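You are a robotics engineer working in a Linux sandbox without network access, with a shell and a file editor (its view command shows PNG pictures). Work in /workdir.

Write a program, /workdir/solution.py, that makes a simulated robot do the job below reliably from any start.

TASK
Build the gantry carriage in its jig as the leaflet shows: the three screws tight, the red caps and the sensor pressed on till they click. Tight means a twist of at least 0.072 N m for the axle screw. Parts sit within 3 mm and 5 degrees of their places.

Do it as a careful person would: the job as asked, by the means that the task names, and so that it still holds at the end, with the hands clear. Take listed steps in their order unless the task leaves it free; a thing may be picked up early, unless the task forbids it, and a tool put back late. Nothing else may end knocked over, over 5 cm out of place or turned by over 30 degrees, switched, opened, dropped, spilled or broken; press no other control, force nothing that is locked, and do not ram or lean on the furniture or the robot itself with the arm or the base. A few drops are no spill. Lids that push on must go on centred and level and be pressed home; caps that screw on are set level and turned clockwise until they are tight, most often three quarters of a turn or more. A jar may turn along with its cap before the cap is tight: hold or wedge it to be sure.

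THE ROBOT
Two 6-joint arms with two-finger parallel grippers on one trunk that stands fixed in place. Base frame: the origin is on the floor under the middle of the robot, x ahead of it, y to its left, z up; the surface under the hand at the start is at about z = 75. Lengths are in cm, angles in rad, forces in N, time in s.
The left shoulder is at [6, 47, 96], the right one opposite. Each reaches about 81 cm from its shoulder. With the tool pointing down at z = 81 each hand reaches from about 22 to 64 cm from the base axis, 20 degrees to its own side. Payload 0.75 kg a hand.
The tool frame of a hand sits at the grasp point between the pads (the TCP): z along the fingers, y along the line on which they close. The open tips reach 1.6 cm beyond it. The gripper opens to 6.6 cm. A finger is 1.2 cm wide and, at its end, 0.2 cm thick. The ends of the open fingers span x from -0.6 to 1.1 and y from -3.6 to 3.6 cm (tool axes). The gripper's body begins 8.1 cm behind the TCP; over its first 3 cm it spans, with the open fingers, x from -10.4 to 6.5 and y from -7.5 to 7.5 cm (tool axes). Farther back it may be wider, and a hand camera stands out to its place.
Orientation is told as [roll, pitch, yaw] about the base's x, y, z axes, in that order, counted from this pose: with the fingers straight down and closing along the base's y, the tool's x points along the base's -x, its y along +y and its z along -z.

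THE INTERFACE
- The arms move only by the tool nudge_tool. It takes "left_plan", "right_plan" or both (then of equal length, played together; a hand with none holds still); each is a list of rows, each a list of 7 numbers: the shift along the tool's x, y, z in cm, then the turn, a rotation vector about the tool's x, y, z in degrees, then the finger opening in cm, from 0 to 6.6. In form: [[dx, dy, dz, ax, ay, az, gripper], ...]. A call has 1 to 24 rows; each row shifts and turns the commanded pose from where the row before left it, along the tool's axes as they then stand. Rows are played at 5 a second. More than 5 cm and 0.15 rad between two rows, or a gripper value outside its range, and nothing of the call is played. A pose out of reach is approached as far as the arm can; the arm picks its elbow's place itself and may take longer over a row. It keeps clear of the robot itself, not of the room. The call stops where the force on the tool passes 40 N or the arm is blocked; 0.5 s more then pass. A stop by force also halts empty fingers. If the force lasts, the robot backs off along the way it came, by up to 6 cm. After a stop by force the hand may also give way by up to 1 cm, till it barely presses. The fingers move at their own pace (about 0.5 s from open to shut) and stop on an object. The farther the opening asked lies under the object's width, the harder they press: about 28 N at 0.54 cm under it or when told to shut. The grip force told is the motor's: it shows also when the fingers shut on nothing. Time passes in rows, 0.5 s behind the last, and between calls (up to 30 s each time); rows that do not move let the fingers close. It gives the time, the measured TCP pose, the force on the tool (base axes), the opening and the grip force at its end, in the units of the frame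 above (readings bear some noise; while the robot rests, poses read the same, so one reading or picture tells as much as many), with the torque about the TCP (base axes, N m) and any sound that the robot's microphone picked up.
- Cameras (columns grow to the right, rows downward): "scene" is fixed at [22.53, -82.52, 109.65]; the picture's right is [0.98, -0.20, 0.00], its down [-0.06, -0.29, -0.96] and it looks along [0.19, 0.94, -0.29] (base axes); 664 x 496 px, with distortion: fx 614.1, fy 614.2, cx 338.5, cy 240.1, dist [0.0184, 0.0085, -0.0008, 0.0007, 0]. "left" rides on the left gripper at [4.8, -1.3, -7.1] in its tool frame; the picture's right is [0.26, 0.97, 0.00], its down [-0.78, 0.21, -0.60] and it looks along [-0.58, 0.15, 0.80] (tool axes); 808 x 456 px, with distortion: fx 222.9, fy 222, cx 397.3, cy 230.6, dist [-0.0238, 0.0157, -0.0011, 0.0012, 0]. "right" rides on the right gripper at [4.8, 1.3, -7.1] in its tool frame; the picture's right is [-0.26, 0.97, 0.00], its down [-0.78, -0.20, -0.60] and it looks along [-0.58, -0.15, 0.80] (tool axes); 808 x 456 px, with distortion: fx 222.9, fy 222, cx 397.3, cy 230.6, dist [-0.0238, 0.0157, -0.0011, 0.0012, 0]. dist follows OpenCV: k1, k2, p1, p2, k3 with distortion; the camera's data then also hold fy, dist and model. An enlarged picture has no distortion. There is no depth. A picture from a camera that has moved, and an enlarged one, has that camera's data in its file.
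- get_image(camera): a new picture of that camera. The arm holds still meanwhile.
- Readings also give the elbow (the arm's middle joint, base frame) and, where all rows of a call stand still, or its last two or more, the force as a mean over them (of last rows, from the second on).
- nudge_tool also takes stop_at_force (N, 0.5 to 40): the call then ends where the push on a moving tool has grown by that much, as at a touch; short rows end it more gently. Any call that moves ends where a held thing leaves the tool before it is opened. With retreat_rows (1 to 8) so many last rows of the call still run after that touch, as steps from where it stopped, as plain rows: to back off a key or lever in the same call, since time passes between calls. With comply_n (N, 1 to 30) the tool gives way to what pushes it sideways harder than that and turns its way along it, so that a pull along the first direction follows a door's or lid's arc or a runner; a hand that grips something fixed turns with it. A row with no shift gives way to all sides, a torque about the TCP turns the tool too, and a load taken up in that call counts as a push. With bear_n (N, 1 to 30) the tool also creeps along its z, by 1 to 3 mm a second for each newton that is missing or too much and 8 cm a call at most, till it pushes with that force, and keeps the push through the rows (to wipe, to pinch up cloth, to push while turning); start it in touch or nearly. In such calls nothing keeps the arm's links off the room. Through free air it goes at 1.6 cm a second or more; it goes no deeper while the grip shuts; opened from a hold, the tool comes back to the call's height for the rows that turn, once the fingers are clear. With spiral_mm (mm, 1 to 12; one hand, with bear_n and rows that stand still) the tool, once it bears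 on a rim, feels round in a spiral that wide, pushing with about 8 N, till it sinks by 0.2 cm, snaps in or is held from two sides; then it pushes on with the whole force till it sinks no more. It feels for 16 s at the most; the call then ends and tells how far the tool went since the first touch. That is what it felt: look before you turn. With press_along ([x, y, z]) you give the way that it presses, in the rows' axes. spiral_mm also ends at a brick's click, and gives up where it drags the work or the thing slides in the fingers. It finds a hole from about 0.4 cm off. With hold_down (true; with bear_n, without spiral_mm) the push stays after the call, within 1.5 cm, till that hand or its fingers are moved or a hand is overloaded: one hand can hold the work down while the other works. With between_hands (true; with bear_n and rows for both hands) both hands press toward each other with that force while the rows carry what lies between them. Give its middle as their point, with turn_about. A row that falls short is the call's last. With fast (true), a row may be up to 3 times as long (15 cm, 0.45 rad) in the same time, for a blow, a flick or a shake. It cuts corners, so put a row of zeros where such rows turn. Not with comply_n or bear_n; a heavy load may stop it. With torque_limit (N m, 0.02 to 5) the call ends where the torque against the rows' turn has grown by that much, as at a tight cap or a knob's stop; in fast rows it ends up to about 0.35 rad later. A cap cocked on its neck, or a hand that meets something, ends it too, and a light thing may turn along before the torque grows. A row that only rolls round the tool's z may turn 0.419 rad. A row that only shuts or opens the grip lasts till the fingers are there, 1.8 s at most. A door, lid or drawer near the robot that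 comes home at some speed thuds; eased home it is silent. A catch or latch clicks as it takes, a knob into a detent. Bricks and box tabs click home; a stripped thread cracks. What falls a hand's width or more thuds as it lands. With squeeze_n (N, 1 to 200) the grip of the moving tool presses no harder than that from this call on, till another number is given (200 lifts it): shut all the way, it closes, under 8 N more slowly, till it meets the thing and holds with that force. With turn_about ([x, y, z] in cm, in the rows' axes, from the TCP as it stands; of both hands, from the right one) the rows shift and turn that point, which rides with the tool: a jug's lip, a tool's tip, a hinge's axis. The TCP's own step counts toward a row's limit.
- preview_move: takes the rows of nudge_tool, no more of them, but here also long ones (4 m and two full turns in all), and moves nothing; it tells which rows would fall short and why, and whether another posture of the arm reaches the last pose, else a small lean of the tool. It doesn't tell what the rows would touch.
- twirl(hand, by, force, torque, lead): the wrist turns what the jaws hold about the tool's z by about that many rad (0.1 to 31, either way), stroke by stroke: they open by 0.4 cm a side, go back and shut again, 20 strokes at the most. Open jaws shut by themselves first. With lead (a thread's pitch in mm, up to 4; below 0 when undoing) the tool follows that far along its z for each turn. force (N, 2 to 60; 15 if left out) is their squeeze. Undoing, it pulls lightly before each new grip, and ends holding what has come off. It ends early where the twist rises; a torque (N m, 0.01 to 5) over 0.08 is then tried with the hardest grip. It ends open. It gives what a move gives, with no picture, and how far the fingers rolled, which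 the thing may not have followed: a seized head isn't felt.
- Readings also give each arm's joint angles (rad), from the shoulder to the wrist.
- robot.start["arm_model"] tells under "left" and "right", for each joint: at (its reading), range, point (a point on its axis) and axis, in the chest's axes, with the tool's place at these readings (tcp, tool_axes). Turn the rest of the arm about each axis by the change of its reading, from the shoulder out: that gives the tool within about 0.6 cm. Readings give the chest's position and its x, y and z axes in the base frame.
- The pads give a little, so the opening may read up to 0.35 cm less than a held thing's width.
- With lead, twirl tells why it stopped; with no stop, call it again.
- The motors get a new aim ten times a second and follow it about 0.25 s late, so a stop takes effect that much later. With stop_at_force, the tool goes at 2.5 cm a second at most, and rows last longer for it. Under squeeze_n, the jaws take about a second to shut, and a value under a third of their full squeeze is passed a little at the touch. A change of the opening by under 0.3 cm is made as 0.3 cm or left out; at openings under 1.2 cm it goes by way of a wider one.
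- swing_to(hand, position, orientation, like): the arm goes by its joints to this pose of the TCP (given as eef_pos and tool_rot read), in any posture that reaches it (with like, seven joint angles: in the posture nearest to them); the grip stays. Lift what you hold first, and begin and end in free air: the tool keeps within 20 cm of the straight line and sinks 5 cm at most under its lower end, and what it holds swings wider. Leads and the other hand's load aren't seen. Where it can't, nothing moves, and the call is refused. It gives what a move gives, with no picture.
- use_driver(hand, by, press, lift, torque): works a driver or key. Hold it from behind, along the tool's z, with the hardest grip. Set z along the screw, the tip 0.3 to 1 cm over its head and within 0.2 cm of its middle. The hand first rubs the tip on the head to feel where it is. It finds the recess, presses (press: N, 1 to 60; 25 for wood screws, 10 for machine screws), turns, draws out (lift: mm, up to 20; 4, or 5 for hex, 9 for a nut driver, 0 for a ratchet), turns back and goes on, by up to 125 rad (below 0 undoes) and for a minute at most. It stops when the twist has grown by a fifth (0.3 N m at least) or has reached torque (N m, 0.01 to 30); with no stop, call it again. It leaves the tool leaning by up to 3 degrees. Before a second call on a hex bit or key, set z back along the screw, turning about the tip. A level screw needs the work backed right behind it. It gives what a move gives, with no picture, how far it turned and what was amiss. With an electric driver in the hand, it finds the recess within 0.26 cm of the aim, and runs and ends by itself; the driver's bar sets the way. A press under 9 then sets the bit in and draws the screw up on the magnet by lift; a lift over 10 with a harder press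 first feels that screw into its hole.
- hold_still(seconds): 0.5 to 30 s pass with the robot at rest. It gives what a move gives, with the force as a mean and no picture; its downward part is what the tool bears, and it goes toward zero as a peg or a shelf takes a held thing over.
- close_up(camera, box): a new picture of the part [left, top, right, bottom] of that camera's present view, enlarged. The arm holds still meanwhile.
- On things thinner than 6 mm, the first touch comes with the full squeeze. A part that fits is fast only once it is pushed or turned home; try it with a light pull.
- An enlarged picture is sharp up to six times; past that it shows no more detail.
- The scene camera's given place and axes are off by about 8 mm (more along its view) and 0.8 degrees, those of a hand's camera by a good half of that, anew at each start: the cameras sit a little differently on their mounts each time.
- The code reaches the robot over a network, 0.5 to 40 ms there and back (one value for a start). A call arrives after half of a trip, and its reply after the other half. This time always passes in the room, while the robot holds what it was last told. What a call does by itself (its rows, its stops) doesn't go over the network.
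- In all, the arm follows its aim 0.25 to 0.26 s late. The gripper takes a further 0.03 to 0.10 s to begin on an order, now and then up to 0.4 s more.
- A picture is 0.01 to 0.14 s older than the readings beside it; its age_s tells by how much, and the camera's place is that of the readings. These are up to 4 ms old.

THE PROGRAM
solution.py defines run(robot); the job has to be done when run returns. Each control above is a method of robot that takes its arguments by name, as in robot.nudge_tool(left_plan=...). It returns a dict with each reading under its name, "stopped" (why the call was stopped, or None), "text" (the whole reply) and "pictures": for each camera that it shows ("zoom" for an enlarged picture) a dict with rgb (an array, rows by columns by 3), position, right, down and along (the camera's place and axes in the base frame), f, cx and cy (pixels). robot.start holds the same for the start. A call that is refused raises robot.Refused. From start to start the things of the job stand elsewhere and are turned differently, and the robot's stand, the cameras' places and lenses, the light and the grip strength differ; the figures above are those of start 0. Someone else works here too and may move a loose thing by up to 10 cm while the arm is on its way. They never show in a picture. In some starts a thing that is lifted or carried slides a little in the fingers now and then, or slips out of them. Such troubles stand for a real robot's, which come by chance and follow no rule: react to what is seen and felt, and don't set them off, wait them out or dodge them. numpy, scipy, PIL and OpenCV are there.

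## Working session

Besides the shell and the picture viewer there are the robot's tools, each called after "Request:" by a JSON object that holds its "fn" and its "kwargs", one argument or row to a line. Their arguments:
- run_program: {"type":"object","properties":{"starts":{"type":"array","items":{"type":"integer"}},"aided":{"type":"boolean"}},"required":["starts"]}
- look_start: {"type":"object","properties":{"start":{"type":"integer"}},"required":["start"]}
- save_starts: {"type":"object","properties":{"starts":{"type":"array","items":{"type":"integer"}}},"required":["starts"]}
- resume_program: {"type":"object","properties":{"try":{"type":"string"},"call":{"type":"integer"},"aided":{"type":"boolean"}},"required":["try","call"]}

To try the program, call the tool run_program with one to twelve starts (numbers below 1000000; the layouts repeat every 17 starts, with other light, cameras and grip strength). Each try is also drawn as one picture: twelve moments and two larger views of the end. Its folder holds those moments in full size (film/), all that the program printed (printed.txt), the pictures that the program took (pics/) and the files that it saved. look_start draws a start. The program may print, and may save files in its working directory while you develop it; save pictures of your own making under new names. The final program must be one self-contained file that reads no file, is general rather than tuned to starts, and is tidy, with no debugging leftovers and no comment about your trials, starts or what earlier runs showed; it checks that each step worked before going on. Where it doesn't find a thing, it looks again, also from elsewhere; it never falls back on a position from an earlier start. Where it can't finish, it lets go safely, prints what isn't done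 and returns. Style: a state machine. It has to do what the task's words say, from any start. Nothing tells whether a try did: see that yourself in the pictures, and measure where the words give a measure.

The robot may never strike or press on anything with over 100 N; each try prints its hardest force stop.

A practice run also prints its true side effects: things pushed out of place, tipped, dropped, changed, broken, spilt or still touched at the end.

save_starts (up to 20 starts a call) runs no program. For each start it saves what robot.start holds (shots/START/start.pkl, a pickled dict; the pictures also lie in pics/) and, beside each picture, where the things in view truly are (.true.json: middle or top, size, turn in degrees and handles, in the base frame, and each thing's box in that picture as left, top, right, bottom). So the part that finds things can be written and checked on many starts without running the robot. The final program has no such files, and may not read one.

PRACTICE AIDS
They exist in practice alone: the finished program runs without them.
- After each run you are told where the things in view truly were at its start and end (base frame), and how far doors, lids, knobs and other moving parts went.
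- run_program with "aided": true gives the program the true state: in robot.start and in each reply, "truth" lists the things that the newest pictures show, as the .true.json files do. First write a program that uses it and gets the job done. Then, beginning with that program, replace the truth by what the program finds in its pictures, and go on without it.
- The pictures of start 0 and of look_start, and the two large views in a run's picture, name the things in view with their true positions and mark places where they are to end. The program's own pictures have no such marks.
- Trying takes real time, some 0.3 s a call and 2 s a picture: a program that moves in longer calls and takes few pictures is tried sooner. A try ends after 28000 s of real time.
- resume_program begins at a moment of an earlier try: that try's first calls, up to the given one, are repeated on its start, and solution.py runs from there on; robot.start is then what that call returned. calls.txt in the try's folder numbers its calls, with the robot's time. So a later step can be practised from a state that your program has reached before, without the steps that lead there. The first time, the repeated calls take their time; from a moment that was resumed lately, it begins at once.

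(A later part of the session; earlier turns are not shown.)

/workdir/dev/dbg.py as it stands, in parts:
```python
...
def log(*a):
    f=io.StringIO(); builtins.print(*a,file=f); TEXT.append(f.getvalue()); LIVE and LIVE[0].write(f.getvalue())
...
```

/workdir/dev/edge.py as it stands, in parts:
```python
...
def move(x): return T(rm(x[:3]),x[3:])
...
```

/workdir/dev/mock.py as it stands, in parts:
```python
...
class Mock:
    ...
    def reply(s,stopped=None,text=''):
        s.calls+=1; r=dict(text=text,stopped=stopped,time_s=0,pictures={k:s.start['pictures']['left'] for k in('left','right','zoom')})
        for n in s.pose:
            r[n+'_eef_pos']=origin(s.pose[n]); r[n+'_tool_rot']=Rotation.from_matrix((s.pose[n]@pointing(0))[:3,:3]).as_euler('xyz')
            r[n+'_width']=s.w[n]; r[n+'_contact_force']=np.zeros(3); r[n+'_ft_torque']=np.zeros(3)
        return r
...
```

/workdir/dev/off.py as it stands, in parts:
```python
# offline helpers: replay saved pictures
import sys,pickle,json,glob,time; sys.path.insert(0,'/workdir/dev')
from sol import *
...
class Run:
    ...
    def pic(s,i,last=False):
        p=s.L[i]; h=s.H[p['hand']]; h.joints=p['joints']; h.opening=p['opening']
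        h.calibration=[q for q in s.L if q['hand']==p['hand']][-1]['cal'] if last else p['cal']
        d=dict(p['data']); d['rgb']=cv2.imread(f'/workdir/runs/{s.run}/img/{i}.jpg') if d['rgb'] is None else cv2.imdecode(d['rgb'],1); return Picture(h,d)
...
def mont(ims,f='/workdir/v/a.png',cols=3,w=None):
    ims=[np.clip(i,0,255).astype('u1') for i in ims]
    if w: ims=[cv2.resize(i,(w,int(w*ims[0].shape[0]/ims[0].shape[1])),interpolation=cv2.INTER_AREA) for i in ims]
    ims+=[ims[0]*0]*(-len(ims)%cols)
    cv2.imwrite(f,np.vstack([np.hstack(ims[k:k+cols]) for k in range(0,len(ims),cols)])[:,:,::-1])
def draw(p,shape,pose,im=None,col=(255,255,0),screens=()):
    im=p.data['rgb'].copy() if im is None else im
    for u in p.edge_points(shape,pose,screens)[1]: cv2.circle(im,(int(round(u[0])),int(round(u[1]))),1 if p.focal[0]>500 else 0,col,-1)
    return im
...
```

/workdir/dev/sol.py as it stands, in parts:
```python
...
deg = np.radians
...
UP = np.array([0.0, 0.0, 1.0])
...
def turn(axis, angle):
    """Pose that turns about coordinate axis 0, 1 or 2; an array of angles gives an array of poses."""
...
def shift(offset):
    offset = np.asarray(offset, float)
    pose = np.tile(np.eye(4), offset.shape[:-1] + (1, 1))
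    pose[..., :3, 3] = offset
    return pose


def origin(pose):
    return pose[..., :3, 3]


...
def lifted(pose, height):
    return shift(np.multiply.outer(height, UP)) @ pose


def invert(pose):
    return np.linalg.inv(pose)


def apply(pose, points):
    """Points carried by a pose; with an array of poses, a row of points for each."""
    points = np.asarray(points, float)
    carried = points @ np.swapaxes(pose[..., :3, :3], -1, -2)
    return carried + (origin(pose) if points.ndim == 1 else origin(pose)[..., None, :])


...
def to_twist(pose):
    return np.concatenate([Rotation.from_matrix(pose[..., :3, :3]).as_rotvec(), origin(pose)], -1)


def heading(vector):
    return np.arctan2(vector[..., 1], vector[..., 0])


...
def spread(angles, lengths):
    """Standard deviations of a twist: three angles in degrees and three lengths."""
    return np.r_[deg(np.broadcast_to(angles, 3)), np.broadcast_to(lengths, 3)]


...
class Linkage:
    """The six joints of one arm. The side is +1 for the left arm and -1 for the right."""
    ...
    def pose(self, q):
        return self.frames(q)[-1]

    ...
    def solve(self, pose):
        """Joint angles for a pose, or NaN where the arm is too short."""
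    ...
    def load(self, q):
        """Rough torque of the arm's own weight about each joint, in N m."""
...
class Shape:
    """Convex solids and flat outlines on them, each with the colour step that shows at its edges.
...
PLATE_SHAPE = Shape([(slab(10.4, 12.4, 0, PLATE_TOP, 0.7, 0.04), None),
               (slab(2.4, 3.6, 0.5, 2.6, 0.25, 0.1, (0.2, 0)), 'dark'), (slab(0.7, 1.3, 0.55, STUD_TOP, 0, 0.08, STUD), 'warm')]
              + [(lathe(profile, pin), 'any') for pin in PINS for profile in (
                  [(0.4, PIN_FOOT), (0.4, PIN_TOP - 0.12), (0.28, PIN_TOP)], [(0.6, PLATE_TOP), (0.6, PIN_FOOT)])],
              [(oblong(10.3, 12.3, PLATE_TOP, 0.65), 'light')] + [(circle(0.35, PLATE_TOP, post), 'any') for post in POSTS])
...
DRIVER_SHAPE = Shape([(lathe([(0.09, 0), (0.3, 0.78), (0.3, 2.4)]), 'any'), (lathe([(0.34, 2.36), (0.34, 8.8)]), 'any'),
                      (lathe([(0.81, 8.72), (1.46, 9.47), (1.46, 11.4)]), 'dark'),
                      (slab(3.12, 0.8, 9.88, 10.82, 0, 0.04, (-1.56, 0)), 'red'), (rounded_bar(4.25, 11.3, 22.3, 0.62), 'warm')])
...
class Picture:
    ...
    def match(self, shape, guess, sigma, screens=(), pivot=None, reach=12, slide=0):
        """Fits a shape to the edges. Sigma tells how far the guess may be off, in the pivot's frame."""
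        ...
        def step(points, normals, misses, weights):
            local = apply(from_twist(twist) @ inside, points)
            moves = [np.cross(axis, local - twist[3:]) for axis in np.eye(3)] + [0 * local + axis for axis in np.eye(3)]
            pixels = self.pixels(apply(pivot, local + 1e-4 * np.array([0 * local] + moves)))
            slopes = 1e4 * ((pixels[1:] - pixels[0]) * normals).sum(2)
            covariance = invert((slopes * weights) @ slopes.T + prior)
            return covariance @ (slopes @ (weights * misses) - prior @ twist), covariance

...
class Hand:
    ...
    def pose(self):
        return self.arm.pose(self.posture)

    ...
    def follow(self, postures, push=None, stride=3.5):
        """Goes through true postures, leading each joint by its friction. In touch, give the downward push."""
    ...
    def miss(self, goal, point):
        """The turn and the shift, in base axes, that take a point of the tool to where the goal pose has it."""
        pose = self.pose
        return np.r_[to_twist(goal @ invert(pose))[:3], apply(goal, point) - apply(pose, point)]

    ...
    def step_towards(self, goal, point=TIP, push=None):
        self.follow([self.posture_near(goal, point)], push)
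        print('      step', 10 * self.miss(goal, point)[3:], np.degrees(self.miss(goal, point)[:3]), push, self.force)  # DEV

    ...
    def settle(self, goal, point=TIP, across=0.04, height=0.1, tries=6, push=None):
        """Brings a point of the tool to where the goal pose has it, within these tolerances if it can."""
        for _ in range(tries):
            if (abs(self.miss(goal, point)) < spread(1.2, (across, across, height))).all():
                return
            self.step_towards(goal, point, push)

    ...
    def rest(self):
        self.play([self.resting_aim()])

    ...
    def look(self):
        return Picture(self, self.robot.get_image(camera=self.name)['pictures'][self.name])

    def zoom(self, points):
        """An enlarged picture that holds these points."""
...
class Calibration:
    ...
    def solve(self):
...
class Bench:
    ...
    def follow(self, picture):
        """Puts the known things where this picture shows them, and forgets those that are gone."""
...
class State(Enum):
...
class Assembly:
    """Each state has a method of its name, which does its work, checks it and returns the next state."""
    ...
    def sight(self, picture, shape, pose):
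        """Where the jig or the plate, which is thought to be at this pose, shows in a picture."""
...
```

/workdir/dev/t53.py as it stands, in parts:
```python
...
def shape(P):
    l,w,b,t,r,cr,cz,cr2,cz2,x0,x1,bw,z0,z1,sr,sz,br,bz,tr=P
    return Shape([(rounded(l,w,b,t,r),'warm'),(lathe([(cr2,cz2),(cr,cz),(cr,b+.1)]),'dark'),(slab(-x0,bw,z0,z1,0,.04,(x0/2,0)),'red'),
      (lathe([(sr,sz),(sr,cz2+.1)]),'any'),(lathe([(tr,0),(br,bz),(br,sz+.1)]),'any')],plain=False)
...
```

```bash
cd /workdir; cat runs/058_start0/log.txt | grep -v "pic #" | cut -c1-200; cat > dev/sc.py <<'EOF'
import sys,glob; sys.path.insert(0,'/workdir/dev')
from off import *
fs=[f for r in sys.argv[1].split() for f in sorted(glob.glob('/workdir/runs/%s/sc*.png'%r.replace('_','_start'))) if f[-5] in sys.argv[2]]
ims=[]
for f in fs:
    im=cv2.imread(f)[:,:,::-1].copy(); c=float(sys.argv[5]) if len(sys.argv)>5 else 1; h,w=im.shape[:2]; im=im[int(h*(1-c)/2):int(h*(1+c)/2),int(w*(1-c)/2):int(w*(1+c)/2)].copy(); cv2.putText(im,f.split('start')[1][:-4],(5,22),0,.6,(255,255,0),2); ims.append(im)
mont(ims,cols=int(sys.argv[3]),w=int(sys.argv[4]))
EOF
python3 dev/sc.py 058_0 abcdrt 4 400 .7
```

```text
NEXT_STEP call 529 t 0 w 0 
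TAKE_DRIVER call 529 t 0 w 0 
      way [[36.0, 1.0, 84.0], [29.0, 45.0, 103.0], [29.0, 45.0, 103.0]] 3.5
      way [[29.0, -45.0, 103.0], [43.0, -20.0, 92.0], [43.0, -20.0, 92.0]] 3.5
    driver 0.99 [ 4.07  0.98 -0.41] [-0.03 -0.82 -0.1 ]
      step [-1.18 -0.93 -1.25] [-0.4   0.77 -0.77] None [ 0.8  1.3 -0.3]
      step [-0.94  1.12 -0.55] [ 0.03  0.6  -0.14] None [-2.8 -4.7  2.5]
      step [-0.25  0.42 -0.83] [ 0.09  0.62 -0.08] None [-2.6 -3.7  2.4]
    gripped 4.18 [-0.26  0.11 -0.84]
    driver 0.93 [-2.95  0.67  0.2 ] [0.14 0.31 0.23]
      scene sc01mat
STEP_DONE call 547 t 618.0 w 19 
NEXT_STEP call 547 t 618.0 w 19 
AIM_DRIVER call 547 t 618.0 w 19 tightening the rear left screw
    attitude -55 1.197490578810433 [ 72.94  52.7   62.88 -97.34  75.06 -63.45]
      way [[43.0, -20.0, 100.0], [42.0, 5.0, 99.0], [42.0, 5.0, 99.0]] 3.5
    driver 0.89 [-0.08  0.05  0.04] [0.   0.04 0.16]
    support 0.94 [-0.75  1.1   2.38] [ 0.06 -0.12  0.25]
      step [ 0.61 -0.72 -0.43] [-0.82 -0.02 -0.31] None [-1.2 -3.9 -1. ]
    tip 0.90 [-1.   -0.37  0.17]
    head 0.99 [-0.05 -0.03 -0.09]
DRIVE call 553 t 623.5 w 25 
      step [ 0.71  0.47 -0.36] [-0.22 -0.3  -0.13] None [-1.5 -4.3  0.5]
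      step [-1.51  0.68 -0.62] [-0.23 -0.09 -0.29] None [-1.8 -4.7 -2.3]
      step [-1.67  0.59 -0.79] [-0.22 -0.17 -0.19] None [-0.3 -4.2 -3. ]
      step [-0.86  1.38 -0.14] [ 0.14 -0.48 -0.2 ] None [ -2.4 -10.4  -2.1]
      step [-0.66  0.69 -0.03] [-0.06 -0.54 -0.19] None [-0.2 -4.5 -2.3]
      step [-0.48  0.52 -0.3 ] [-0.19 -0.6  -0.08] None [ -1.3 -10.6  -2.7]
      scene sc02a
      step [-2.32  1.73  1.82] [0.   0.05 0.18] 0 [-2.3 -9.1 -1. ]
      step [-1.77  0.45 -0.61] [-0.25 -0.27  0.18] 0 [-1.5 -9.6 -2.4]
      scene sc03b
      step [-1.16  0.23  0.68] [-0.5  -0.11 -0.24] 4 [ 4.5  7.1 -0.8]
      step [-1.77 -0.13 -0.85] [-0.23 -0.06 -0.69] 6 [ 2.8 10.1  1.7]
      step [-1.79 -0.06 -1.2 ] [-0.25 -0.12 -0.74] 8 [2.8 8.6 5. ]
      step [-1.83 -0.24 -0.78] [-0.39 -0.31 -0.74] 10 [0.8 0.2 7.7]
      step [-2.14 -0.05 -0.91] [-0.4   0.3  -0.56] 12 [-0.7  1.  14. ]
      step [-1.69 -0.08 -0.3 ] [-0.42  0.18 -0.61] 14 [-0.5 -5.3 11.1]
      step [-2.02 -0.   -0.39] [-0.36  0.02 -0.66] 14 [ 2.   4.2 12.8]
      step [-1.23  0.07 -0.07] [-0.29 -0.28 -0.71] 14 [-0.1 -5.8 11.2]
      !! 573  ['heard: click']
      step [-1.   -0.65 -1.41] [-0.14 -0.3  -1.  ] 14 [-1.2 -1.8 13. ]
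      scene sc04c
      scene sc05d
STEP_DONE call 578 t 638.9 w 48 
NEXT_STEP call 578 t 638.9 w 48 
AIM_DRIVER call 578 t 638.9 w 48 tightening the rear right screw
    attitude -60 1.0735775256185915 [ 70.99  44.31  79.8  -94.9   82.81 -55.58]
      way [[42.0, 5.0, 99.0], [42.0, -3.0, 99.0], [42.0, -3.0, 99.0]] 3.5
    driver 0.92 [ 2.51 -0.26  0.08] [-0.15 -0.8   0.3 ]
    support 0.95 [-1.15  0.21  4.01] [ 0.14 -0.    0.11]
      step [-0.04  1.22  0.65] [0.51 0.07 0.13] None [ 0.1 -4.7 -3.1]
    tip 0.94 [-1.09 -0.13  0.25]
    head 0.94 [-0.02  0.02 -0.19]
DRIVE call 584 t 643.1 w 53 
      step [0.5  0.87 0.75] [ 0.17 -0.15  0.48] None [-1.8 -5.7 -0.4]
      step [-0.08  0.22 -0.18] [0.05 0.11 0.37] None [-1.5 -6.4 -3.8]
      scene sc06a
      step [-0.29 -3.33 -3.08] [-0.58  0.05 -0.14] 0 [ 1.   5.  -2.8]
      step [0.25 0.   0.74] [ 0.61 -0.23  0.21] 0 [ -2.9 -10.8   0.1]
      scene sc07b
      step [-0.15 -0.14 -1.2 ] [ 0.37 -0.15  0.33] 4 [1.5 4.4 0.8]
      step [-1.74  0.33 -0.43] [ 0.02 -0.14  0.35] 6 [1.9 3.9 2.5]
      step [-1.79 -0.21 -1.17] [ 0.23 -0.34  0.11] 8 [-1.4 -7.   5.3]
      step [-1.43  0.26 -0.31] [ 0.07 -0.41  0.24] 10 [3.4 3.4 6.7]
      step [-1.4   0.11 -0.84] [-0.1  -0.25  0.25] 12 [2.2 1.5 8.3]
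      step [-1.2   0.12 -0.73] [ 0.09 -0.77  0.02] 14 [-1.6 -6.4 11.9]
      step [-1.34 -0.   -0.23] [-0.19 -0.32 -0.18] 14 [ 1.8  2.1 11.3]
      step [-1.45  0.31 -0.29] [ 0.14 -0.63 -0.47] 14 [ 0.2 -3.5 12.4]
      step [-3.39  0.36 -1.35] [ 0.24  0.15 -0.4 ] 14 [ 0.1 -7.2 18. ]
      !! 601  ['heard: click']
      step [-3.26  0.34 -1.42] [ 0.09  0.36 -0.11] 14 [ 2.6  2.2 11.4]
      scene sc08c
      scene sc09d
STEP_DONE call 606 t 656.6 w 78 
NEXT_STEP call 606 t 656.6 w 78 
AIM_DRIVER call 606 t 656.6 w 78 tightening the front screw
    attitude -60 1.0695690175599752 [ 79.72  43.05  82.34 -94.85  83.21 -54.32]
      way [[42.0, -3.0, 99.0], [40.0, -4.0, 99.0], [35.0, 1.0, 99.0]] 3.5
    driver 0.95 [ 0.73 -0.   -0.15] [-0.05 -0.17  0.16]
    support 0.95 [-1.26  0.27  3.32] [-0.31  0.07  0.01]
      step [0.82 0.65 0.71] [0.08 0.02 0.11] None [-2.3 -9.1 -1.2]
    tip 0.89 [-1.25 -0.15  0.11]
    head 0.99 [ 0.05 -0.02 -0.18]
DRIVE call 612 t 661.0 w 84 
      step [ 0.9  -0.51  0.98] [-0.05  0.06  0.1 ] None [-1.4 -7.9  0. ]
      step [0.5  0.49 1.64] [0.29 0.2  0.27] None [-1.2 -3.7 -4.6]
      step [-0.02 -0.35 -0.13] [0.33 0.3  0.25] None [-0.1 -7.  -4.2]
      scene sc10a
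      step [-0.55 -3.47 -4.18] [-0.7   0.5   0.04] 0 [ 0.5  4.4 -1.2]
      step [-0.55 -0.08  1.2 ] [0.54 0.41 0.34] 0 [ -0.8 -10.4   0.5]
      scene sc11b
      step [-2.19 -0.23  0.15] [ 0.11 -0.28  0.74] 4 [ -2.8 -10.9   2. ]
      step [-2.17 -0.3  -1.4 ] [0.34 0.06 0.35] 6 [0.  3.4 3.4]
      step [-2.   -0.56 -0.63] [ 0.69 -0.35  0.22] 8 [-1.  -8.   4.5]
      step [-1.98 -0.18 -0.83] [ 0.41 -0.2   0.46] 10 [1.2 1.6 8.5]
      step [-1.91 -0.06 -0.95] [ 0.38 -0.03  0.42] 12 [1.5 1.6 9.1]
      step [-1.77 -0.32 -0.54] [ 0.32 -0.06  0.09] 14 [ 1.1  2.  10.5]
      step [-1.9  -0.25 -0.17] [ 0.34 -0.28  0.15] 14 [-0.3 -7.9 11.4]
      !! 628  ['heard: click']
      step [-2.67 -0.16 -1.4 ] [ 0.4   0.03 -0.18] 14 [ 1.6  4.6 11.2]
      scene sc12c
      scene sc13d
STEP_DONE call 633 t 673.9 w 111 
NEXT_STEP call 633 t 673.9 w 111 
RETURN_DRIVER call 633 t 673.9 w 111 
      way [[35.0, 1.0, 97.0], [43.0, -20.0, 100.0], [43.0, -20.0, 100.0]] 3.5
    driver 0.95 [ 0.35  0.52 -0.06] [ 0.11 -0.03  0.2 ]
      step [-1.43  1.81 -0.79] [-0.18 -0.1   0.29] None [-1.5 -2.5  0.8]
      step [-1.64  1.12 -0.78] [ 0.09  0.04 -0.22] None [-1.2 -2.  -2.7]
      step [-1.08  0.49 -0.13] [ 0.16 -0.12 -0.17] None [ 1.1  1.4 -5.6]
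      step [-0.28  1.03 -0.5 ] [ 0.2  -0.08  0.06] None [-0.6 -2.5 -3.5]
      scene sc14r
      step [-0.42  0.08 -2.09] [ 0.2  -0.09 -0.08] 0 [-1.4 -1.4  0.8]
      step [ 0.4   0.36 -1.13] [ 0.31 -0.53 -0.09] 0 [-1.5 -4.1  0.7]
      step [ 0.11 -0.26  0.04] [ 0.13 -0.26  0.  ] 0 [-3.7 -4.3  1.7]
    driver 0.99 [ 2.06  0.27 -0.09] [ 0.88  0.28 -0.17]
STEP_DONE call 651 t 689.6 w 127 
NEXT_STEP call 651 t 689.6 w 127 
FINISH call 651 t 689.6 w 127 
      way [[29.0, 45.0, 106.0], [29.0, 45.0, 103.0], [29.0, 45.0, 103.0]] 3.5
      way [[39.0, -24.0, 97.0], [29.0, -45.0, 103.0], [29.0, -45.0, 103.0]] 3.5
```

View /workdir/v/a.png

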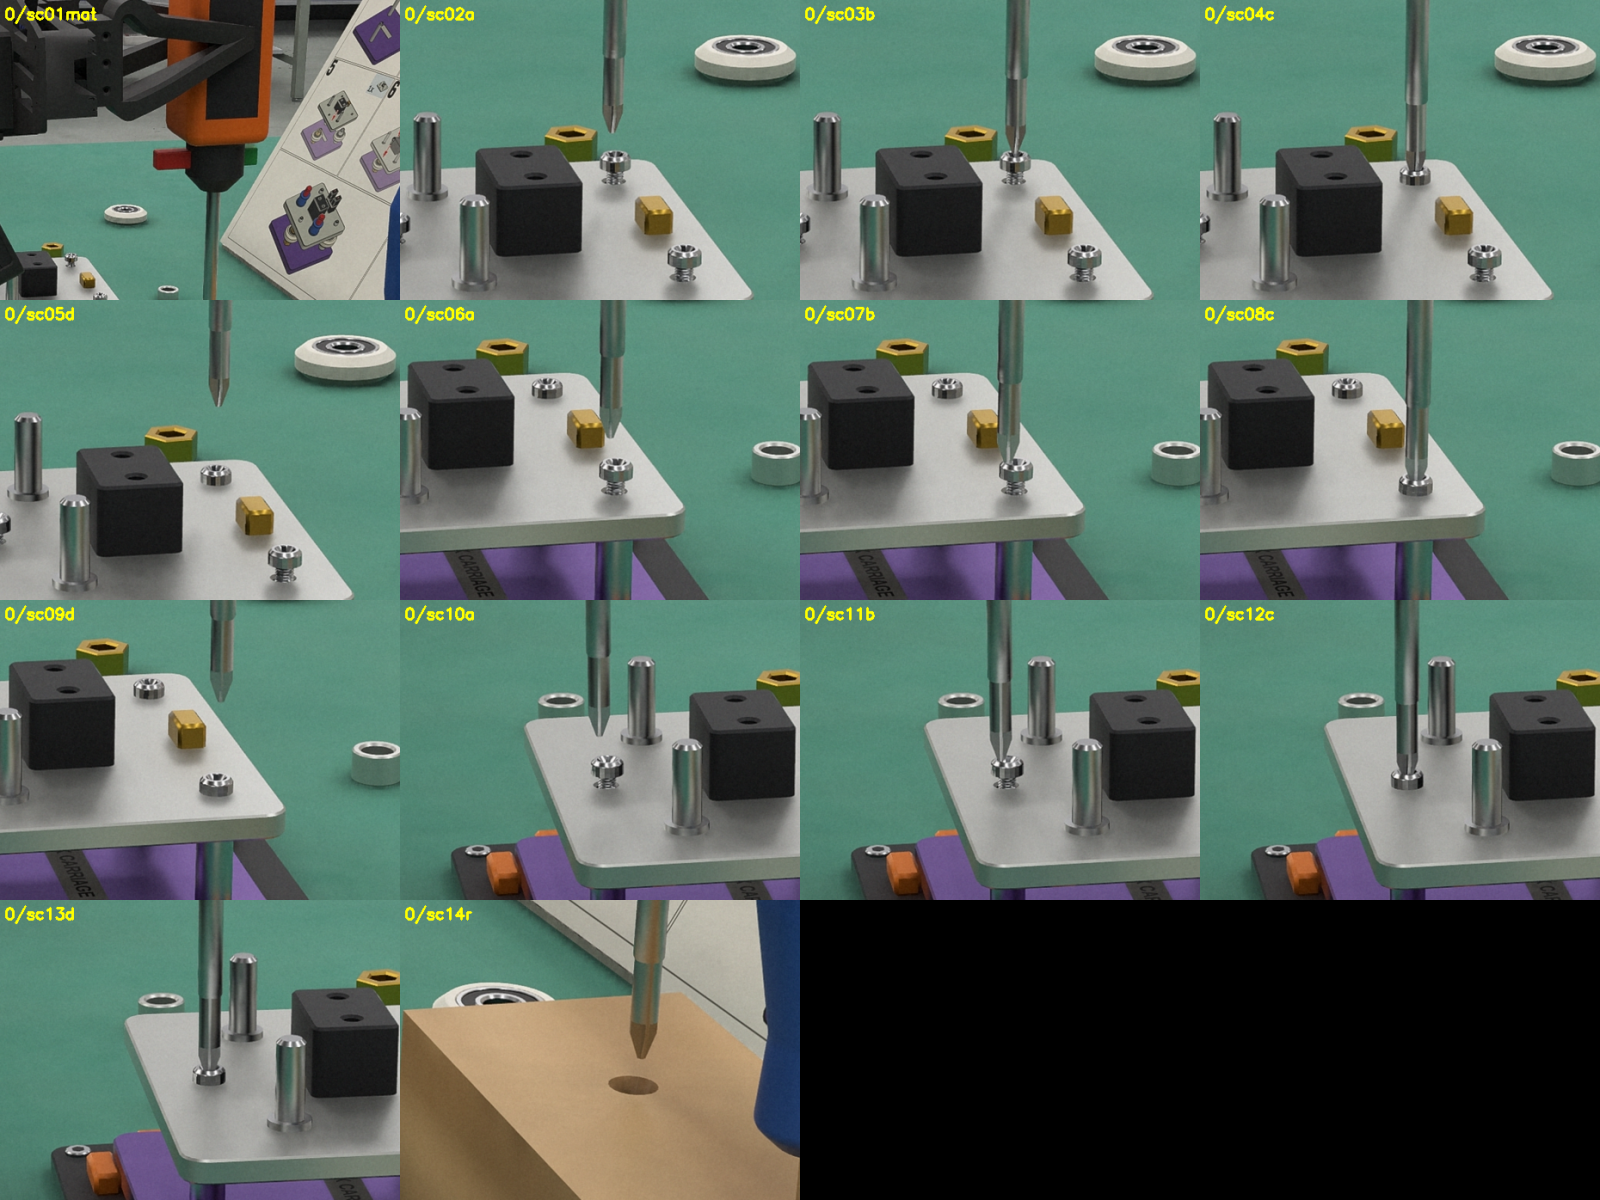

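```bash
cd /workdir/dev; cat > t56.py <<'EOF'
from off import *
FR=pickle.load(open('/workdir/runs/%s/fr.pkl'%sys.argv[1],'rb')); L=Linkage(-1)
for f in FR:
    if f['hand']=='right' and float(sys.argv[2])<f['time']<float(sys.argv[3]):
        tip=[-16.6+.38,0,1.05]
        print(f['time'],f['push'],'before',apply(L.pose(f['before']),tip),'want',apply(L.pose(f['want']),tip),'aim',apply(L.pose(f['aim']),tip),'after',apply(L.pose(f['after']),tip),f['force'])
EOF
python3 t56.py 058_start0 633 640; python3 t56.py 058_start0 652 657;  python3 t56.py 058_start0 669 679
```

```text
633.2 12 before [43.38  6.04 81.29] want [43.19  6.02 81.15] aim [42.67  5.99 79.38] after [43.4   6.03 81.24] [-0.7  1.  14. ]
633.9 14 before [43.4   6.03 81.24] want [43.19  6.02 81.09] aim [42.53  5.9  79.58] after [43.35  6.04 81.12] [-0.5 -5.3 11.1]
634.6 14 before [43.35  6.04 81.12] want [43.19  6.02 80.97] aim [42.51  5.94 79.43] after [43.39  6.03 81.  ] [ 2.   4.2 12.8]
635.3 14 before [43.39  6.03 81.  ] want [43.19  6.02 80.86] aim [42.54  5.85 79.37] after [43.32  6.02 80.85] [-0.1 -5.8 11.2]
636.1 14 before [43.32  6.02 80.85] want [43.21  6.01 80.69] aim [42.75  5.96 79.14] after [43.29  6.09 80.84] [-1.2 -1.8 13. ]
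638.2 0 before [43.28  6.12 80.84] want [43.3   6.08 83.38] aim [43.94  6.99 87.33] after [43.34  6.09 83.  ] [ 1.   2.9 -8.4]
652.3 14 before [43.36 -2.28 80.93] want [43.24 -2.29 80.76] aim [42.69 -2.35 79.59] after [43.37 -2.31 80.8 ] [ 0.2 -3.5 12.4]
653.0 14 before [43.37 -2.31 80.8 ] want [43.21 -2.27 80.66] aim [42.52 -2.25 78.83] after [43.55 -2.3  80.8 ] [ 0.1 -7.2 18. ]
653.8 14 before [43.55 -2.3  80.8 ] want [43.22 -2.28 80.65] aim [42.53 -2.05 79.53] after [43.54 -2.3  80.8 ] [ 2.6  2.2 11.4]
655.9 0 before [43.53 -2.28 80.8 ] want [43.55 -2.32 83.35] aim [44.13 -1.28 86.75] after [43.6  -2.29 83.28] [ 0.7  0.3 -7.7]
669.5 14 before [36.18  1.99 81.02] want [35.98  2.   80.86] aim [35.5   1.85 79.68] after [36.16  2.03 80.92] [ 1.1  2.  10.5]
670.2 14 before [36.16  2.03 80.92] want [35.99  1.99 80.77] aim [35.49  2.05 79.72] after [36.18  2.01 80.78] [-0.3 -7.9 11.4]
671.1 14 before [36.18  2.01 80.78] want [35.97  2.   80.63] aim [35.49  1.85 79.44] after [36.25  2.02 80.77] [ 1.6  4.6 11.2]
673.2 0 before [36.24  2.03 80.76] want [36.27  2.   83.32] aim [36.9   3.04 86.7 ] after [36.24  1.88 80.92] [  2.8  11.4 -21.1]
676.5 None before [36.25  1.9  80.93] want [ 44.99 -18.39  83.82] aim [ 45.76 -17.99  85.71] after [ 45.01 -18.18  83.77] [ 3.4  6.8 -8.9]
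678.5 None before [ 45.02 -18.18  83.77] want [ 52.02 -18.48  83.84] aim [ 53.17 -18.31  85.68] after [ 52.18 -18.99  84.02] [-5.8 -4.9 -0.2]
```

```bash
cd /workdir/dev; cat > x4.py <<'EOF'
from dbg import *
import sol
def tr(A,tag):
    r=A.robot.close_up(camera='scene',box=[250,150,450,330]); t=r['truth']; t=t['things'] if isinstance(t,dict) else t
    h=A.hand; log(tag,[(x['centre'],x.get('turn_deg',x.get('yaw_deg'))) for x in t if 'screw' in x['name']],np.degrees(heading(h.pose[:3,2])),h.reply['right_ft_torque'],h.force)
    if tag=='first': log([x for x in t if 'screw' in x['name'] or 'driver' in x['name']], r['truth'].keys() if isinstance(r['truth'],dict) else '')
def drive_(self):
    hand, tip, tool = self.hand, origin(self.in_hand), self.move.target @ invert(self.in_hand)
    hand.settle(lifted(tool, 0.2), tip, across=0.05, height=0.15,tries=3)
    z=hand.zoom(apply(self.plate,PLATE_SHAPE.points)); self.sight(z,*self.support); self.sight(hand.look(),*self.support)
    tr(self,'first')
    for height in (-0.15, -0.45): hand.step_towards(lifted(tool, height), tip, push=0)
    hand.heard_click = False
    for push in np.minimum(np.arange(4, 50, 2), 14):
        hand.step_towards(lifted(tool, -hand.miss(tool, tip)[5] - 0.15), tip, push=push); tr(self,'push %d h %.2f'%(push,-hand.miss(tool, tip)[5]))
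        if hand.heard_click: break
    hand.rest(); tr(self,'rest')
    here=hand.pose; pivot=shift(apply(here,tip))
    for a in {'tightening the rear left screw':(2,4,7,10,14,20),'tightening the rear right screw':(),'tightening the front screw':(2,)}[self.step.name]:
        hand.follow([hand.arm.solve(pivot@turn(2,deg(a))@invert(pivot)@here)],push=2); tr(self,'back %d'%a)
    for up in (0.5,1,1.5,2.5):
        hand.follow([hand.arm.solve(lifted(hand.pose,up-(origin(hand.pose)-origin(here))[2]))],push=0); tr(self,'up %.1f %.2f'%(up,(origin(hand.pose)-origin(here))[2]))
    return State.STEP_DONE
Assembly.drive=drive_
EOF
cd /workdir; dev/rs 054_start0 529 "A.state is State.RETURN_DRIVER" "import x4; LIMIT[0]=1500; A.steps=[s for s in leaflet() if 'driver' in s.name or 'tightening' in s.name]; A.state=State.NEXT_STEP; A.visits.clear()"; python3 -c "
import json,glob
print(json.load(open(glob.glob('shots/0/pics/*scene*.true.json')[0]))['things'][-1])"
```

```text
{'name': 'idler cap', 'centre': [46.5, 17.0, 75.5], 'size': [1.4, 1.4, 1.1], 'yaw': 5.0, 'tilt': 0, 'foot_top_z': [75.0, 76.1], 'box': [356, 249, 364, 257]}
```

```bash
cd /workdir; sed -i "s/x.get('turn_deg',x.get('yaw_deg'))/x['yaw']/" dev/x4.py
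```

```text
(no output)
```

Request:
{"fn": "resume_program", "kwargs": {
  "try": "054_start0",
  "call": 529,
  "aided": true
}}

```text
start 0: the program ran to its end; ended at 686 s after 157 calls; force stops 0; side effects: gc tools power is still touched; picture: runs/059_start0/film.png
truly, at the start (base frame, cm): round spacer middle [55.0, -5.9, 75.5], turned -25.0 degrees; round spacer middle [23.6, 1.4, 75.5], turned 62.0 degrees; hexagon spacer middle [45.6, 23.1, 75.5], turned 127.0 degrees; round spacer middle [52.0, 10.8, 75.5], turned 9.0 degrees; round spacer middle [37.6, 21.7, 75.5], turned -128.0 degrees; hexagon spacer middle [37.7, 13.6, 75.5], turned -111.0 degrees; guide wheel middle [56.5, -0.2, 75.5], turned 72.0 degrees; guide wheel middle [54.5, 32.7, 75.5], turned 161.0 degrees; guide wheel middle [34.5, 42.1, 75.5], turned 52.0 degrees; tool plate middle [28.4, 22.1, 76.6], turned -91.0 degrees; belt idler middle [32.5, -26.4, 75.7], turned -123.0 degrees; belt idler middle [36.9, -11.9, 75.7], turned 161.0 degrees; axle screw middle [49.8, -12.3, 75.3], turned -17.0 degrees; axle screw middle [31.9, -10.8, 75.3], turned 104.0 degrees; axle screw middle [27.5, -23.8, 75.3], turned -41.0 degrees; idler cap middle [46.5, 17.0, 75.5], turned 5.0 degrees
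truly, at the end (base frame, cm): round spacer middle [55.0, -5.9, 75.5], turned -25.0 degrees; round spacer middle [23.6, 1.4, 75.5], turned 62.0 degrees; hexagon spacer middle [45.6, 23.1, 75.5], turned 127.0 degrees; round spacer middle [52.0, 10.8, 75.5], turned 9.0 degrees; round spacer middle [37.6, 21.7, 75.5], turned -128.0 degrees; hexagon spacer middle [37.7, 13.6, 75.5], turned -111.0 degrees; guide wheel middle [56.5, -0.2, 75.5], turned 72.0 degrees; guide wheel middle [54.5, 32.7, 75.5], turned 161.0 degrees; guide wheel middle [34.5, 42.1, 75.5], turned 52.0 degrees; tool plate middle [39.5, 0.8, 81.0], turned -91.0 degrees; belt idler middle [32.5, -26.4, 75.7], turned -123.0 degrees; belt idler middle [36.9, -11.9, 75.7], turned 161.0 degrees; axle screw middle [35.9, 0.8, 79.8], turned -2.0 degrees; axle screw middle [43.1, -3.4, 79.8], turned 169.0 degrees; axle screw middle [43.1, 5.0, 79.8], turned 94.0 degrees; idler cap middle [46.5, 17.0, 75.5], turned 5.0 degrees
left 1 RETURN_DRIVER calls 686 cpu 7 wall 159 recov 0 | NEXT_STEP call 686 t 685.6 w 159
```

```bash
cd /workdir; cat runs/059_start0/log.txt | grep -v "pic #\|step \[" | cut -c1-230
```

```text
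NEXT_STEP call 529 t 0 w 0 
TAKE_DRIVER call 529 t 0 w 0 
      way [[36.0, 1.0, 84.0], [29.0, 45.0, 103.0], [29.0, 45.0, 103.0]] 3.5
      way [[29.0, -45.0, 103.0], [43.0, -20.0, 92.0], [43.0, -20.0, 92.0]] 3.5
    driver 0.99 [ 4.06  1.   -0.29] [-0.04 -0.82 -0.17]
    gripped 4.18 [-0.14 -0.15 -0.41]
    driver 0.94 [-3.03  0.71  0.08] [0.15 0.34 0.28]
STEP_DONE call 546 t 617.9 w 18 
NEXT_STEP call 546 t 617.9 w 18 
AIM_DRIVER call 546 t 617.9 w 18 tightening the rear left screw
    attitude -55 1.197490578810433 [ 72.94  52.7   62.88 -97.34  75.06 -63.45]
      way [[43.0, -19.0, 100.0], [42.0, 5.0, 99.0], [42.0, 5.0, 99.0]] 3.5
    driver 0.89 [-0.21  0.04  0.02] [-0.    0.1   0.19]
    support 0.95 [-0.88  0.9   2.81] [-0.14 -0.05  0.25]
    tip 0.91 [-0.96 -0.4   0.15]
    head 0.97 [-0.02 -0.04 -0.09]
DRIVE call 554 t 625.0 w 27 
    support 0.93 [-1.14  1.17  2.77] [-0.08  0.23  0.11]
    support 0.96 [-1.36  1.23  3.71] [0.12 0.3  0.26]
first [([35.9, 0.9, 80.1], -107.0), ([43.1, -3.4, 80.2], -5.0), ([43.1, 5.0, 80.2], -67.0)] -1.270941424057587 [-0.1, 0.2, 0.11] [-0.5 -4.7 -2.2]
[{'name': 'axle screw', 'centre': [35.9, 0.9, 80.1], 'size': [0.9, 0.9, 1.6], 'yaw': -107.0, 'tilt': 0, 'foot_top_z': [79.3, 80.9]}, {'name': 'axle screw', 'centre': [43.1, -3.4, 80.2], 'size': [0.9, 0.9, 1.6], 'yaw': -5.0, 'tilt'
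push 4 h -0.49 [([35.9, 0.9, 80.1], -107.0), ([43.1, -3.4, 80.2], -5.0), ([43.1, 5.0, 80.2], -67.0)] -0.5348507148750831 [0.13, 0.0, -0.11] [ 1.5  8.2 -0.5]
push 6 h -0.51 [([35.9, 0.8, 80.1], -107.0), ([43.1, -3.4, 80.2], -5.0), ([43.1, 5.0, 80.2], -100.0)] -0.23247172844307112 [0.22, -0.18, -0.03] [3.1 9.8 2.6]
push 8 h -0.74 [([35.9, 0.8, 80.1], -107.0), ([43.1, -3.4, 80.2], -5.0), ([43.1, 5.0, 80.2], 164.0)] -0.12555026254388515 [0.28, -0.27, 0.01] [0.9 1.6 3.6]
push 10 h -0.79 [([35.9, 0.8, 80.1], -107.0), ([43.1, -3.4, 80.2], -5.0), ([43.1, 5.0, 80.1], -61.0)] 0.048797713142999355 [-0.16, -0.19, 0.0] [1.6 8.6 6.2]
push 12 h -0.84 [([35.9, 0.8, 80.1], -107.0), ([43.1, -3.4, 80.2], -5.0), ([43.1, 5.0, 80.0], -17.0)] 0.10182151081945506 [-0.07, -0.32, -0.04] [-2.5 -3.9  9.7]
push 14 h -0.95 [([35.9, 0.9, 80.1], -107.0), ([43.1, -3.4, 80.2], -5.0), ([43.1, 5.0, 80.0], -73.0)] 0.14058592698789718 [-0.38, 0.28, 0.05] [-0.5  4.2 15.7]
push 14 h -1.10 [([35.9, 0.9, 80.1], -107.0), ([43.1, -3.3, 80.2], -5.0), ([43.1, 5.1, 79.8], 40.0)] 0.13315032142783567 [-0.07, -0.41, 0.0] [ 0.2  0.8 11.3]
push 14 h -1.25 [([35.9, 0.9, 80.1], -107.0), ([43.1, -3.4, 80.2], -5.0), ([43.1, 5.0, 79.8], 103.0)] 0.07287873431387484 [-0.33, -0.17, 0.55] [ 1.   1.  12.4]
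      !! 579  ['heard: click']
push 14 h -1.26 [([35.9, 0.9, 80.1], -107.0), ([43.1, -3.4, 80.2], -5.0), ([43.1, 5.0, 79.8], 93.0)] 0.06778526205101251 [-0.37, 0.08, 0.16] [ 0.1  3.2 12.1]
rest [([35.9, 0.8, 80.1], -107.0), ([43.1, -3.4, 80.2], -5.0), ([43.1, 5.1, 79.8], 93.0)] 0.17776306201903913 [-0.05, 0.17, -0.03] [-2.1 -3.9 -3.1]
back 2 [([35.9, 0.9, 80.1], -107.0), ([43.1, -3.4, 80.2], -5.0), ([43.1, 5.0, 79.8], 92.0)] 2.222968594361174 [-0.32, 0.24, -0.15] [ 1.8 11.8 -2.8]
back 4 [([35.9, 0.9, 80.1], -107.0), ([43.1, -3.4, 80.2], -5.0), ([43.1, 5.0, 79.8], 92.0)] 3.9465863910196015 [-0.39, 0.37, -0.16] [ 2.7 10.9 -2.8]
back 7 [([35.9, 0.9, 80.1], -107.0), ([43.1, -3.3, 80.2], -5.0), ([43.1, 5.1, 79.8], 93.0)] 6.876082961489107 [-0.34, 0.32, -0.18] [ 1.4 10.6 -3.2]
back 10 [([35.9, 0.9, 80.1], -107.0), ([43.1, -3.3, 80.2], -5.0), ([43.1, 5.1, 79.8], 93.0)] 10.052509865290034 [-0.11, 0.12, -0.14] [ 2.6 11.4 -4.8]
back 14 [([35.9, 0.8, 80.1], -106.0), ([43.1, -3.4, 80.2], -5.0), ([43.1, 5.0, 79.8], 94.0)] 14.063743515379258 [0.04, -0.02, -0.08] [ 2.9 11.6 -4.8]
back 20 [([35.9, 0.8, 80.1], -106.0), ([43.1, -3.4, 80.2], -5.0), ([43.1, 5.0, 79.8], 95.0)] 19.889291996907115 [-0.23, 0.2, -0.16] [ 0.7  9.5 -4.4]
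up 0.5 0.02 [([35.9, 0.8, 80.1], -107.0), ([43.1, -3.4, 80.2], -5.0), ([43.1, 5.0, 79.8], 95.0)] 19.964338933800832 [0.57, -0.23, -0.03] [ 1.6  2.1 -9.7]
up 1.0 0.81 [([35.9, 0.8, 80.1], -107.0), ([43.1, -3.4, 80.2], -5.0), ([43.1, 5.0, 79.8], 95.0)] 19.975924220142847 [0.1, -0.09, -0.05] [-0.6 -0.9 -8.7]
up 1.5 1.22 [([35.9, 0.8, 80.1], -107.0), ([43.1, -3.4, 80.2], -5.0), ([43.1, 5.0, 79.8], 95.0)] 19.90733332673763 [0.1, -0.08, -0.05] [-0.1  0.3 -9.4]
up 2.5 2.25 [([35.9, 0.8, 80.1], -107.0), ([43.1, -3.4, 80.2], -5.0), ([43.1, 5.0, 79.8], 95.0)] 19.99566080482261 [0.05, -0.01, 0.08] [ 0.1 -0.4 -8.1]
STEP_DONE call 602 t 645.6 w 74 
NEXT_STEP call 602 t 645.6 w 74 
AIM_DRIVER call 602 t 645.6 w 74 tightening the rear right screw
    attitude -60 1.0735775256185915 [ 70.99  44.31  79.8  -94.9   82.81 -55.58]
      way [[43.0, 5.0, 99.0], [42.0, -3.0, 99.0], [42.0, -3.0, 99.0]] 3.5
    driver 0.88 [ 0.36 -0.47  0.04] [-0.21 -0.06  0.13]
    support 0.93 [-1.11 -0.01  4.17] [-0.05  0.12  0.47]
    tip 0.88 [-1.3 -0.1  0.2]
    head 0.94 [ 0.01 -0.05 -0.16]
DRIVE call 608 t 650.0 w 80 
    support 0.89 [-1.04 -0.33  3.32] [0.27 0.37 0.57]
    support 0.95 [-0.81 -0.09  3.24] [-0.13  0.11  0.52]
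first [([35.9, 0.8, 80.1], -107.0), ([43.1, -3.4, 80.2], -5.0), ([43.1, 5.0, 79.8], 95.0)] -11.201544218978238 [-0.08, 0.21, 0.03] [-1.5 -5.2 -2.1]
[{'name': 'axle screw', 'centre': [35.9, 0.8, 80.1], 'size': [0.9, 0.9, 1.6], 'yaw': -107.0, 'tilt': 0, 'foot_top_z': [79.3, 80.9]}, {'name': 'axle screw', 'centre': [43.1, -3.4, 80.2], 'size': [0.9, 0.9, 1.6], 'yaw': -5.0, 'tilt'
push 4 h -0.61 [([35.9, 0.8, 80.1], -107.0), ([43.1, -3.4, 80.2], -4.0), ([43.1, 5.0, 79.8], 95.0)] -10.62913220254709 [0.05, -0.05, -0.09] [0.  3.1 0.1]
push 6 h -0.63 [([35.9, 0.8, 80.1], -107.0), ([43.1, -3.4, 80.2], -42.0), ([43.1, 5.0, 79.8], 95.0)] -10.343153136795069 [0.11, -0.28, -0.08] [0.8 1.1 3.4]
push 8 h -0.77 [([35.9, 0.8, 80.1], -107.0), ([43.1, -3.4, 80.2], -138.0), ([43.1, 5.0, 79.8], 95.0)] -10.582565364903932 [-0.01, -0.33, -0.02] [ 0.2 -3.6  5. ]
push 10 h -0.81 [([35.9, 0.8, 80.1], -107.0), ([43.1, -3.4, 80.1], 61.0), ([43.1, 5.0, 79.8], 95.0)] -10.623619031811911 [-0.1, -0.61, 0.02] [-0.4 -7.6  7.9]
push 12 h -0.87 [([35.9, 0.8, 80.1], -107.0), ([43.1, -3.4, 80.1], 100.0), ([43.1, 5.0, 79.8], 95.0)] -10.5169470551644 [-0.18, 0.04, 0.02] [ 0.6 -1.6 10.6]
push 14 h -0.98 [([35.9, 0.8, 80.1], -107.0), ([43.1, -3.4, 80.0], -16.0), ([43.1, 5.0, 79.8], 95.0)] -10.502156353183045 [-0.41, 0.15, 0.15] [-3.4 -8.5 17.6]
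push 14 h -1.13 [([35.9, 0.8, 80.1], -107.0), ([43.1, -3.4, 79.8], 95.0), ([43.1, 5.0, 79.8], 95.0)] -10.685235943245694 [-0.47, -0.39, 0.2] [ 0.4 -2.5 10.9]
push 14 h -1.27 [([35.9, 0.8, 80.1], -107.0), ([43.1, -3.4, 79.8], -177.0), ([43.2, 5.0, 79.8], 94.0)] -10.618879536656747 [-0.39, -0.09, 0.6] [-1.7 -7.  14.4]
      !! 633  ['heard: click']
push 14 h -1.28 [([35.9, 0.8, 80.1], -107.0), ([43.1, -3.4, 79.8], 169.0), ([43.1, 5.0, 79.8], 94.0)] -10.564216146699593 [-0.46, -0.15, 0.2] [-0.9 -3.9 13.6]
rest [([35.9, 0.8, 80.1], -107.0), ([43.1, -3.4, 79.8], 169.0), ([43.1, 5.0, 79.8], 94.0)] -10.622826176032138 [-0.18, 0.12, 0.11] [ 3.2  8.6 -3.5]
up 0.5 0.01 [([35.9, 0.8, 80.1], -107.0), ([43.1, -3.4, 79.8], 169.0), ([43.1, 5.0, 79.8], 94.0)] -10.50121559590227 [0.04, -0.45, 0.02] [  3.9   5.8 -10.3]
up 1.0 0.64 [([35.9, 0.8, 80.1], -107.0), ([43.1, -3.4, 79.8], 169.0), ([43.1, 5.0, 79.8], 94.0)] -10.449640784064062 [0.09, 0.0, 0.16] [-0.2 -0.6 -7.6]
up 1.5 1.21 [([35.9, 0.8, 80.1], -107.0), ([43.1, -3.4, 79.8], 169.0), ([43.1, 5.0, 79.8], 94.0)] -10.570978417424705 [0.08, -0.1, 0.05] [ 0.4 -0.7 -8.1]
up 2.5 2.36 [([35.9, 0.8, 80.1], -107.0), ([43.1, -3.4, 79.8], 169.0), ([43.1, 5.0, 79.8], 94.0)] -10.554500119945402 [0.11, -0.15, -0.03] [ 0.8 -0.3 -8. ]
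STEP_DONE call 644 t 664.7 w 114 
NEXT_STEP call 644 t 664.7 w 114 
AIM_DRIVER call 644 t 664.7 w 114 tightening the front screw
    attitude -60 1.0695690175599752 [ 79.72  43.05  82.34 -94.85  83.21 -54.32]
      way [[42.0, -3.0, 99.0], [40.0, -4.0, 99.0], [35.0, 1.0, 99.0]] 3.5
    driver 0.96 [ 2.98 -0.55  0.13] [-0.25 -0.95  0.22]
    support 0.93 [-1.09  0.35  3.48] [-0.14  0.09 -0.1 ]
    tip 0.86 [-0.34 -0.18  0.09]
    head 0.99 [ 0.05 -0.03 -0.27]
DRIVE call 652 t 670.5 w 122 
    support 0.79 [-0.44  0.19  2.19] [-0.25  0.44 -0.02]
    support 0.89 [-1.17  0.16  3.39] [-0.08  0.08 -0.17]
first [([35.9, 0.8, 80.1], -107.0), ([43.1, -3.4, 79.8], 169.0), ([43.1, 5.0, 79.8], 94.0)] -2.8325577887189857 [-0.08, 0.08, -0.14] [-1.  -2.7 -0.5]
[{'name': 'axle screw', 'centre': [35.9, 0.8, 80.1], 'size': [0.9, 0.9, 1.6], 'yaw': -107.0, 'tilt': 0, 'foot_top_z': [79.3, 80.9]}, {'name': 'axle screw', 'centre': [43.1, -3.4, 79.8], 'size': [0.9, 0.9, 1.6], 'yaw': 169.0, 'tilt
push 4 h -0.52 [([35.9, 0.8, 80.1], -107.0), ([43.1, -3.4, 79.8], 169.0), ([43.1, 5.0, 79.8], 94.0)] -2.4150758095422575 [0.01, -0.06, 0.01] [-1.1 -5.4  3.2]
push 6 h -0.51 [([35.9, 0.8, 80.1], -174.0), ([43.1, -3.4, 79.8], 169.0), ([43.1, 5.0, 79.8], 94.0)] -2.251618026017865 [0.39, -0.35, -0.06] [1.3 4.1 1.6]
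push 8 h -0.54 [([35.9, 0.8, 80.1], 91.0), ([43.1, -3.4, 79.8], 169.0), ([43.1, 5.0, 79.8], 94.0)] -2.5782898957958946 [-0.05, -0.45, 0.08] [2.7 5.4 4.6]
push 10 h -0.62 [([35.9, 0.8, 80.0], 110.0), ([43.1, -3.4, 79.8], 169.0), ([43.1, 5.0, 79.8], 94.0)] -2.467500583504768 [0.08, -0.43, 0.08] [2.3 2.4 6.4]
push 12 h -0.72 [([35.9, 0.8, 79.9], 99.0), ([43.1, -3.4, 79.8], 169.0), ([43.1, 5.0, 79.8], 94.0)] -2.4084971464042604 [-0.35, -0.1, 0.07] [-1.4 -4.2 11.5]
push 14 h -1.07 [([35.9, 0.8, 79.9], 114.0), ([43.1, -3.4, 79.8], 169.0), ([43.1, 5.0, 79.8], 94.0)] -2.1668749303012547 [-0.07, 0.01, 0.04] [ 1.8  5.9 10.8]
push 14 h -1.16 [([35.9, 0.8, 79.8], 55.0), ([43.1, -3.4, 79.8], 169.0), ([43.1, 5.0, 79.8], 94.0)] -2.1211109805230084 [-0.48, 0.2, 0.43] [-0.2 -8.4 18.6]
      !! 673  ['heard: click']
push 14 h -1.17 [([35.9, 0.8, 79.8], -2.0), ([43.1, -3.4, 79.8], 169.0), ([43.1, 5.0, 79.8], 94.0)] -1.897261821525346 [-0.05, -0.61, 0.3] [ 2.   0.  11.7]
rest [([35.9, 0.8, 79.8], -2.0), ([43.1, -3.4, 79.8], 169.0), ([43.1, 5.0, 79.8], 94.0)] -2.010070299358713 [0.18, 0.06, 0.03] [-1.1 -1.9 -4. ]
back 2 [([35.9, 0.8, 79.8], -2.0), ([43.1, -3.4, 79.8], 169.0), ([43.1, 5.0, 79.8], 94.0)] 0.044434945408942585 [-0.09, 0.15, -0.17] [ 0.8 11.3 -4.4]
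up 0.5 0.20 [([35.9, 0.8, 79.8], -2.0), ([43.1, -3.4, 79.8], 169.0), ([43.1, 5.0, 79.8], 94.0)] 0.17716062813429592 [0.07, 0.1, 0.07] [ 1.8  6.4 -7.7]
up 1.0 0.83 [([35.9, 0.8, 79.8], -2.0), ([43.1, -3.4, 79.8], 169.0), ([43.1, 5.0, 79.8], 94.0)] 0.21234746347931246 [0.16, -0.02, -0.04] [ 0.8  2.6 -7.6]
up 1.5 1.19 [([35.9, 0.8, 79.8], -2.0), ([43.1, -3.4, 79.8], 169.0), ([43.1, 5.0, 79.8], 94.0)] 0.12931459176518872 [0.11, 0.07, 0.04] [ 0.6  2.5 -8.2]
up 2.5 2.27 [([35.9, 0.8, 79.8], -2.0), ([43.1, -3.4, 79.8], 169.0), ([43.1, 5.0, 79.8], 94.0)] 0.1935502056396271 [0.11, -0.11, -0.04] [-0.4 -0.7 -8. ]
STEP_DONE call 686 t 685.6 w 159 
NEXT_STEP call 686 t 685.6 w 159 
```

```bash
cd /workdir/dev; cat > t57.py <<'EOF'
from off import *
R=Run('058_start0')
for i,p in enumerate(R.L[:8]): print(i,p['data']['f'],[(n,round(s,2)) for n,_,s in p['fits']])
p1=R.pic(1); pose=max(R.L[1]['fits'],key=lambda f:f[2])[1]; ih=invert(p1.tool)@pose
p=R.pic(2); a=draw(p,DRIVER_SHAPE,p.tool@ih)
d=pickle.load(open('/workdir/runs/058_start0/sc01mat.pkl','rb')); im=cv2.imread('/workdir/runs/058_start0/sc01mat.png')[:,:,::-1].copy(); d['rgb']=im
class SP(Picture):
    camera=None
S=SP(R.H['right'],d); C=np.eye(4); C[:3,:3]=np.c_[d['right'],d['down'],d['along']]; C[:3,3]=d['position']; S.camera=C
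g=p.tool@ih
m=S.match(Shape([(s,c) for s,c in zip(DRIVER_SHAPE.solids[2:],('dark','red','warm'))]),g,spread(1,(1,.3,1)),slide=30,reach=6,pivot=g@shift(12*UP)); print(m.score,to_twist(invert(g)@m.pose))
b=draw(S,DRIVER_SHAPE,m.pose)
cv2.imwrite('/workdir/v/b.png',cv2.resize(b[:,200:480],None,fx=2.4,fy=2.4)[:,:,::-1]); mont([a,p.data['rgb']],cols=2,w=800)
EOF
python3 t57.py
```

```text
0 222.9 [('electric driver', 0.99), ('electric driver', 0.99), ('electric driver', 0.73)]
1 222.9 [('electric driver', 0.92), ('electric driver', 0.93), ('electric driver', 0.93)]
2 1304.7 []
3 222.9 [('electric driver', 0.89), ('electric driver', 0.89), ('electric driver', 0.89), ('tool plate', 0.94)]
4 1304.7 [('electric driver', 0.9), ('axle screw', 0.99), ('axle screw', 0.99), ('axle screw', 0.97), ('axle screw', 0.93)]
5 1304.7 []
6 222.9 [('electric driver', 0.92), ('electric driver', 0.92), ('electric driver', 0.92), ('tool plate', 0.95)]
7 1304.7 [('electric driver', 0.94), ('axle screw', 0.93), ('axle screw', 0.94), ('axle screw', 0.93), ('axle screw', 0.93)]
0.875 [ 0.01  0.01  0.02  0.23 -0.85  0.54]
```

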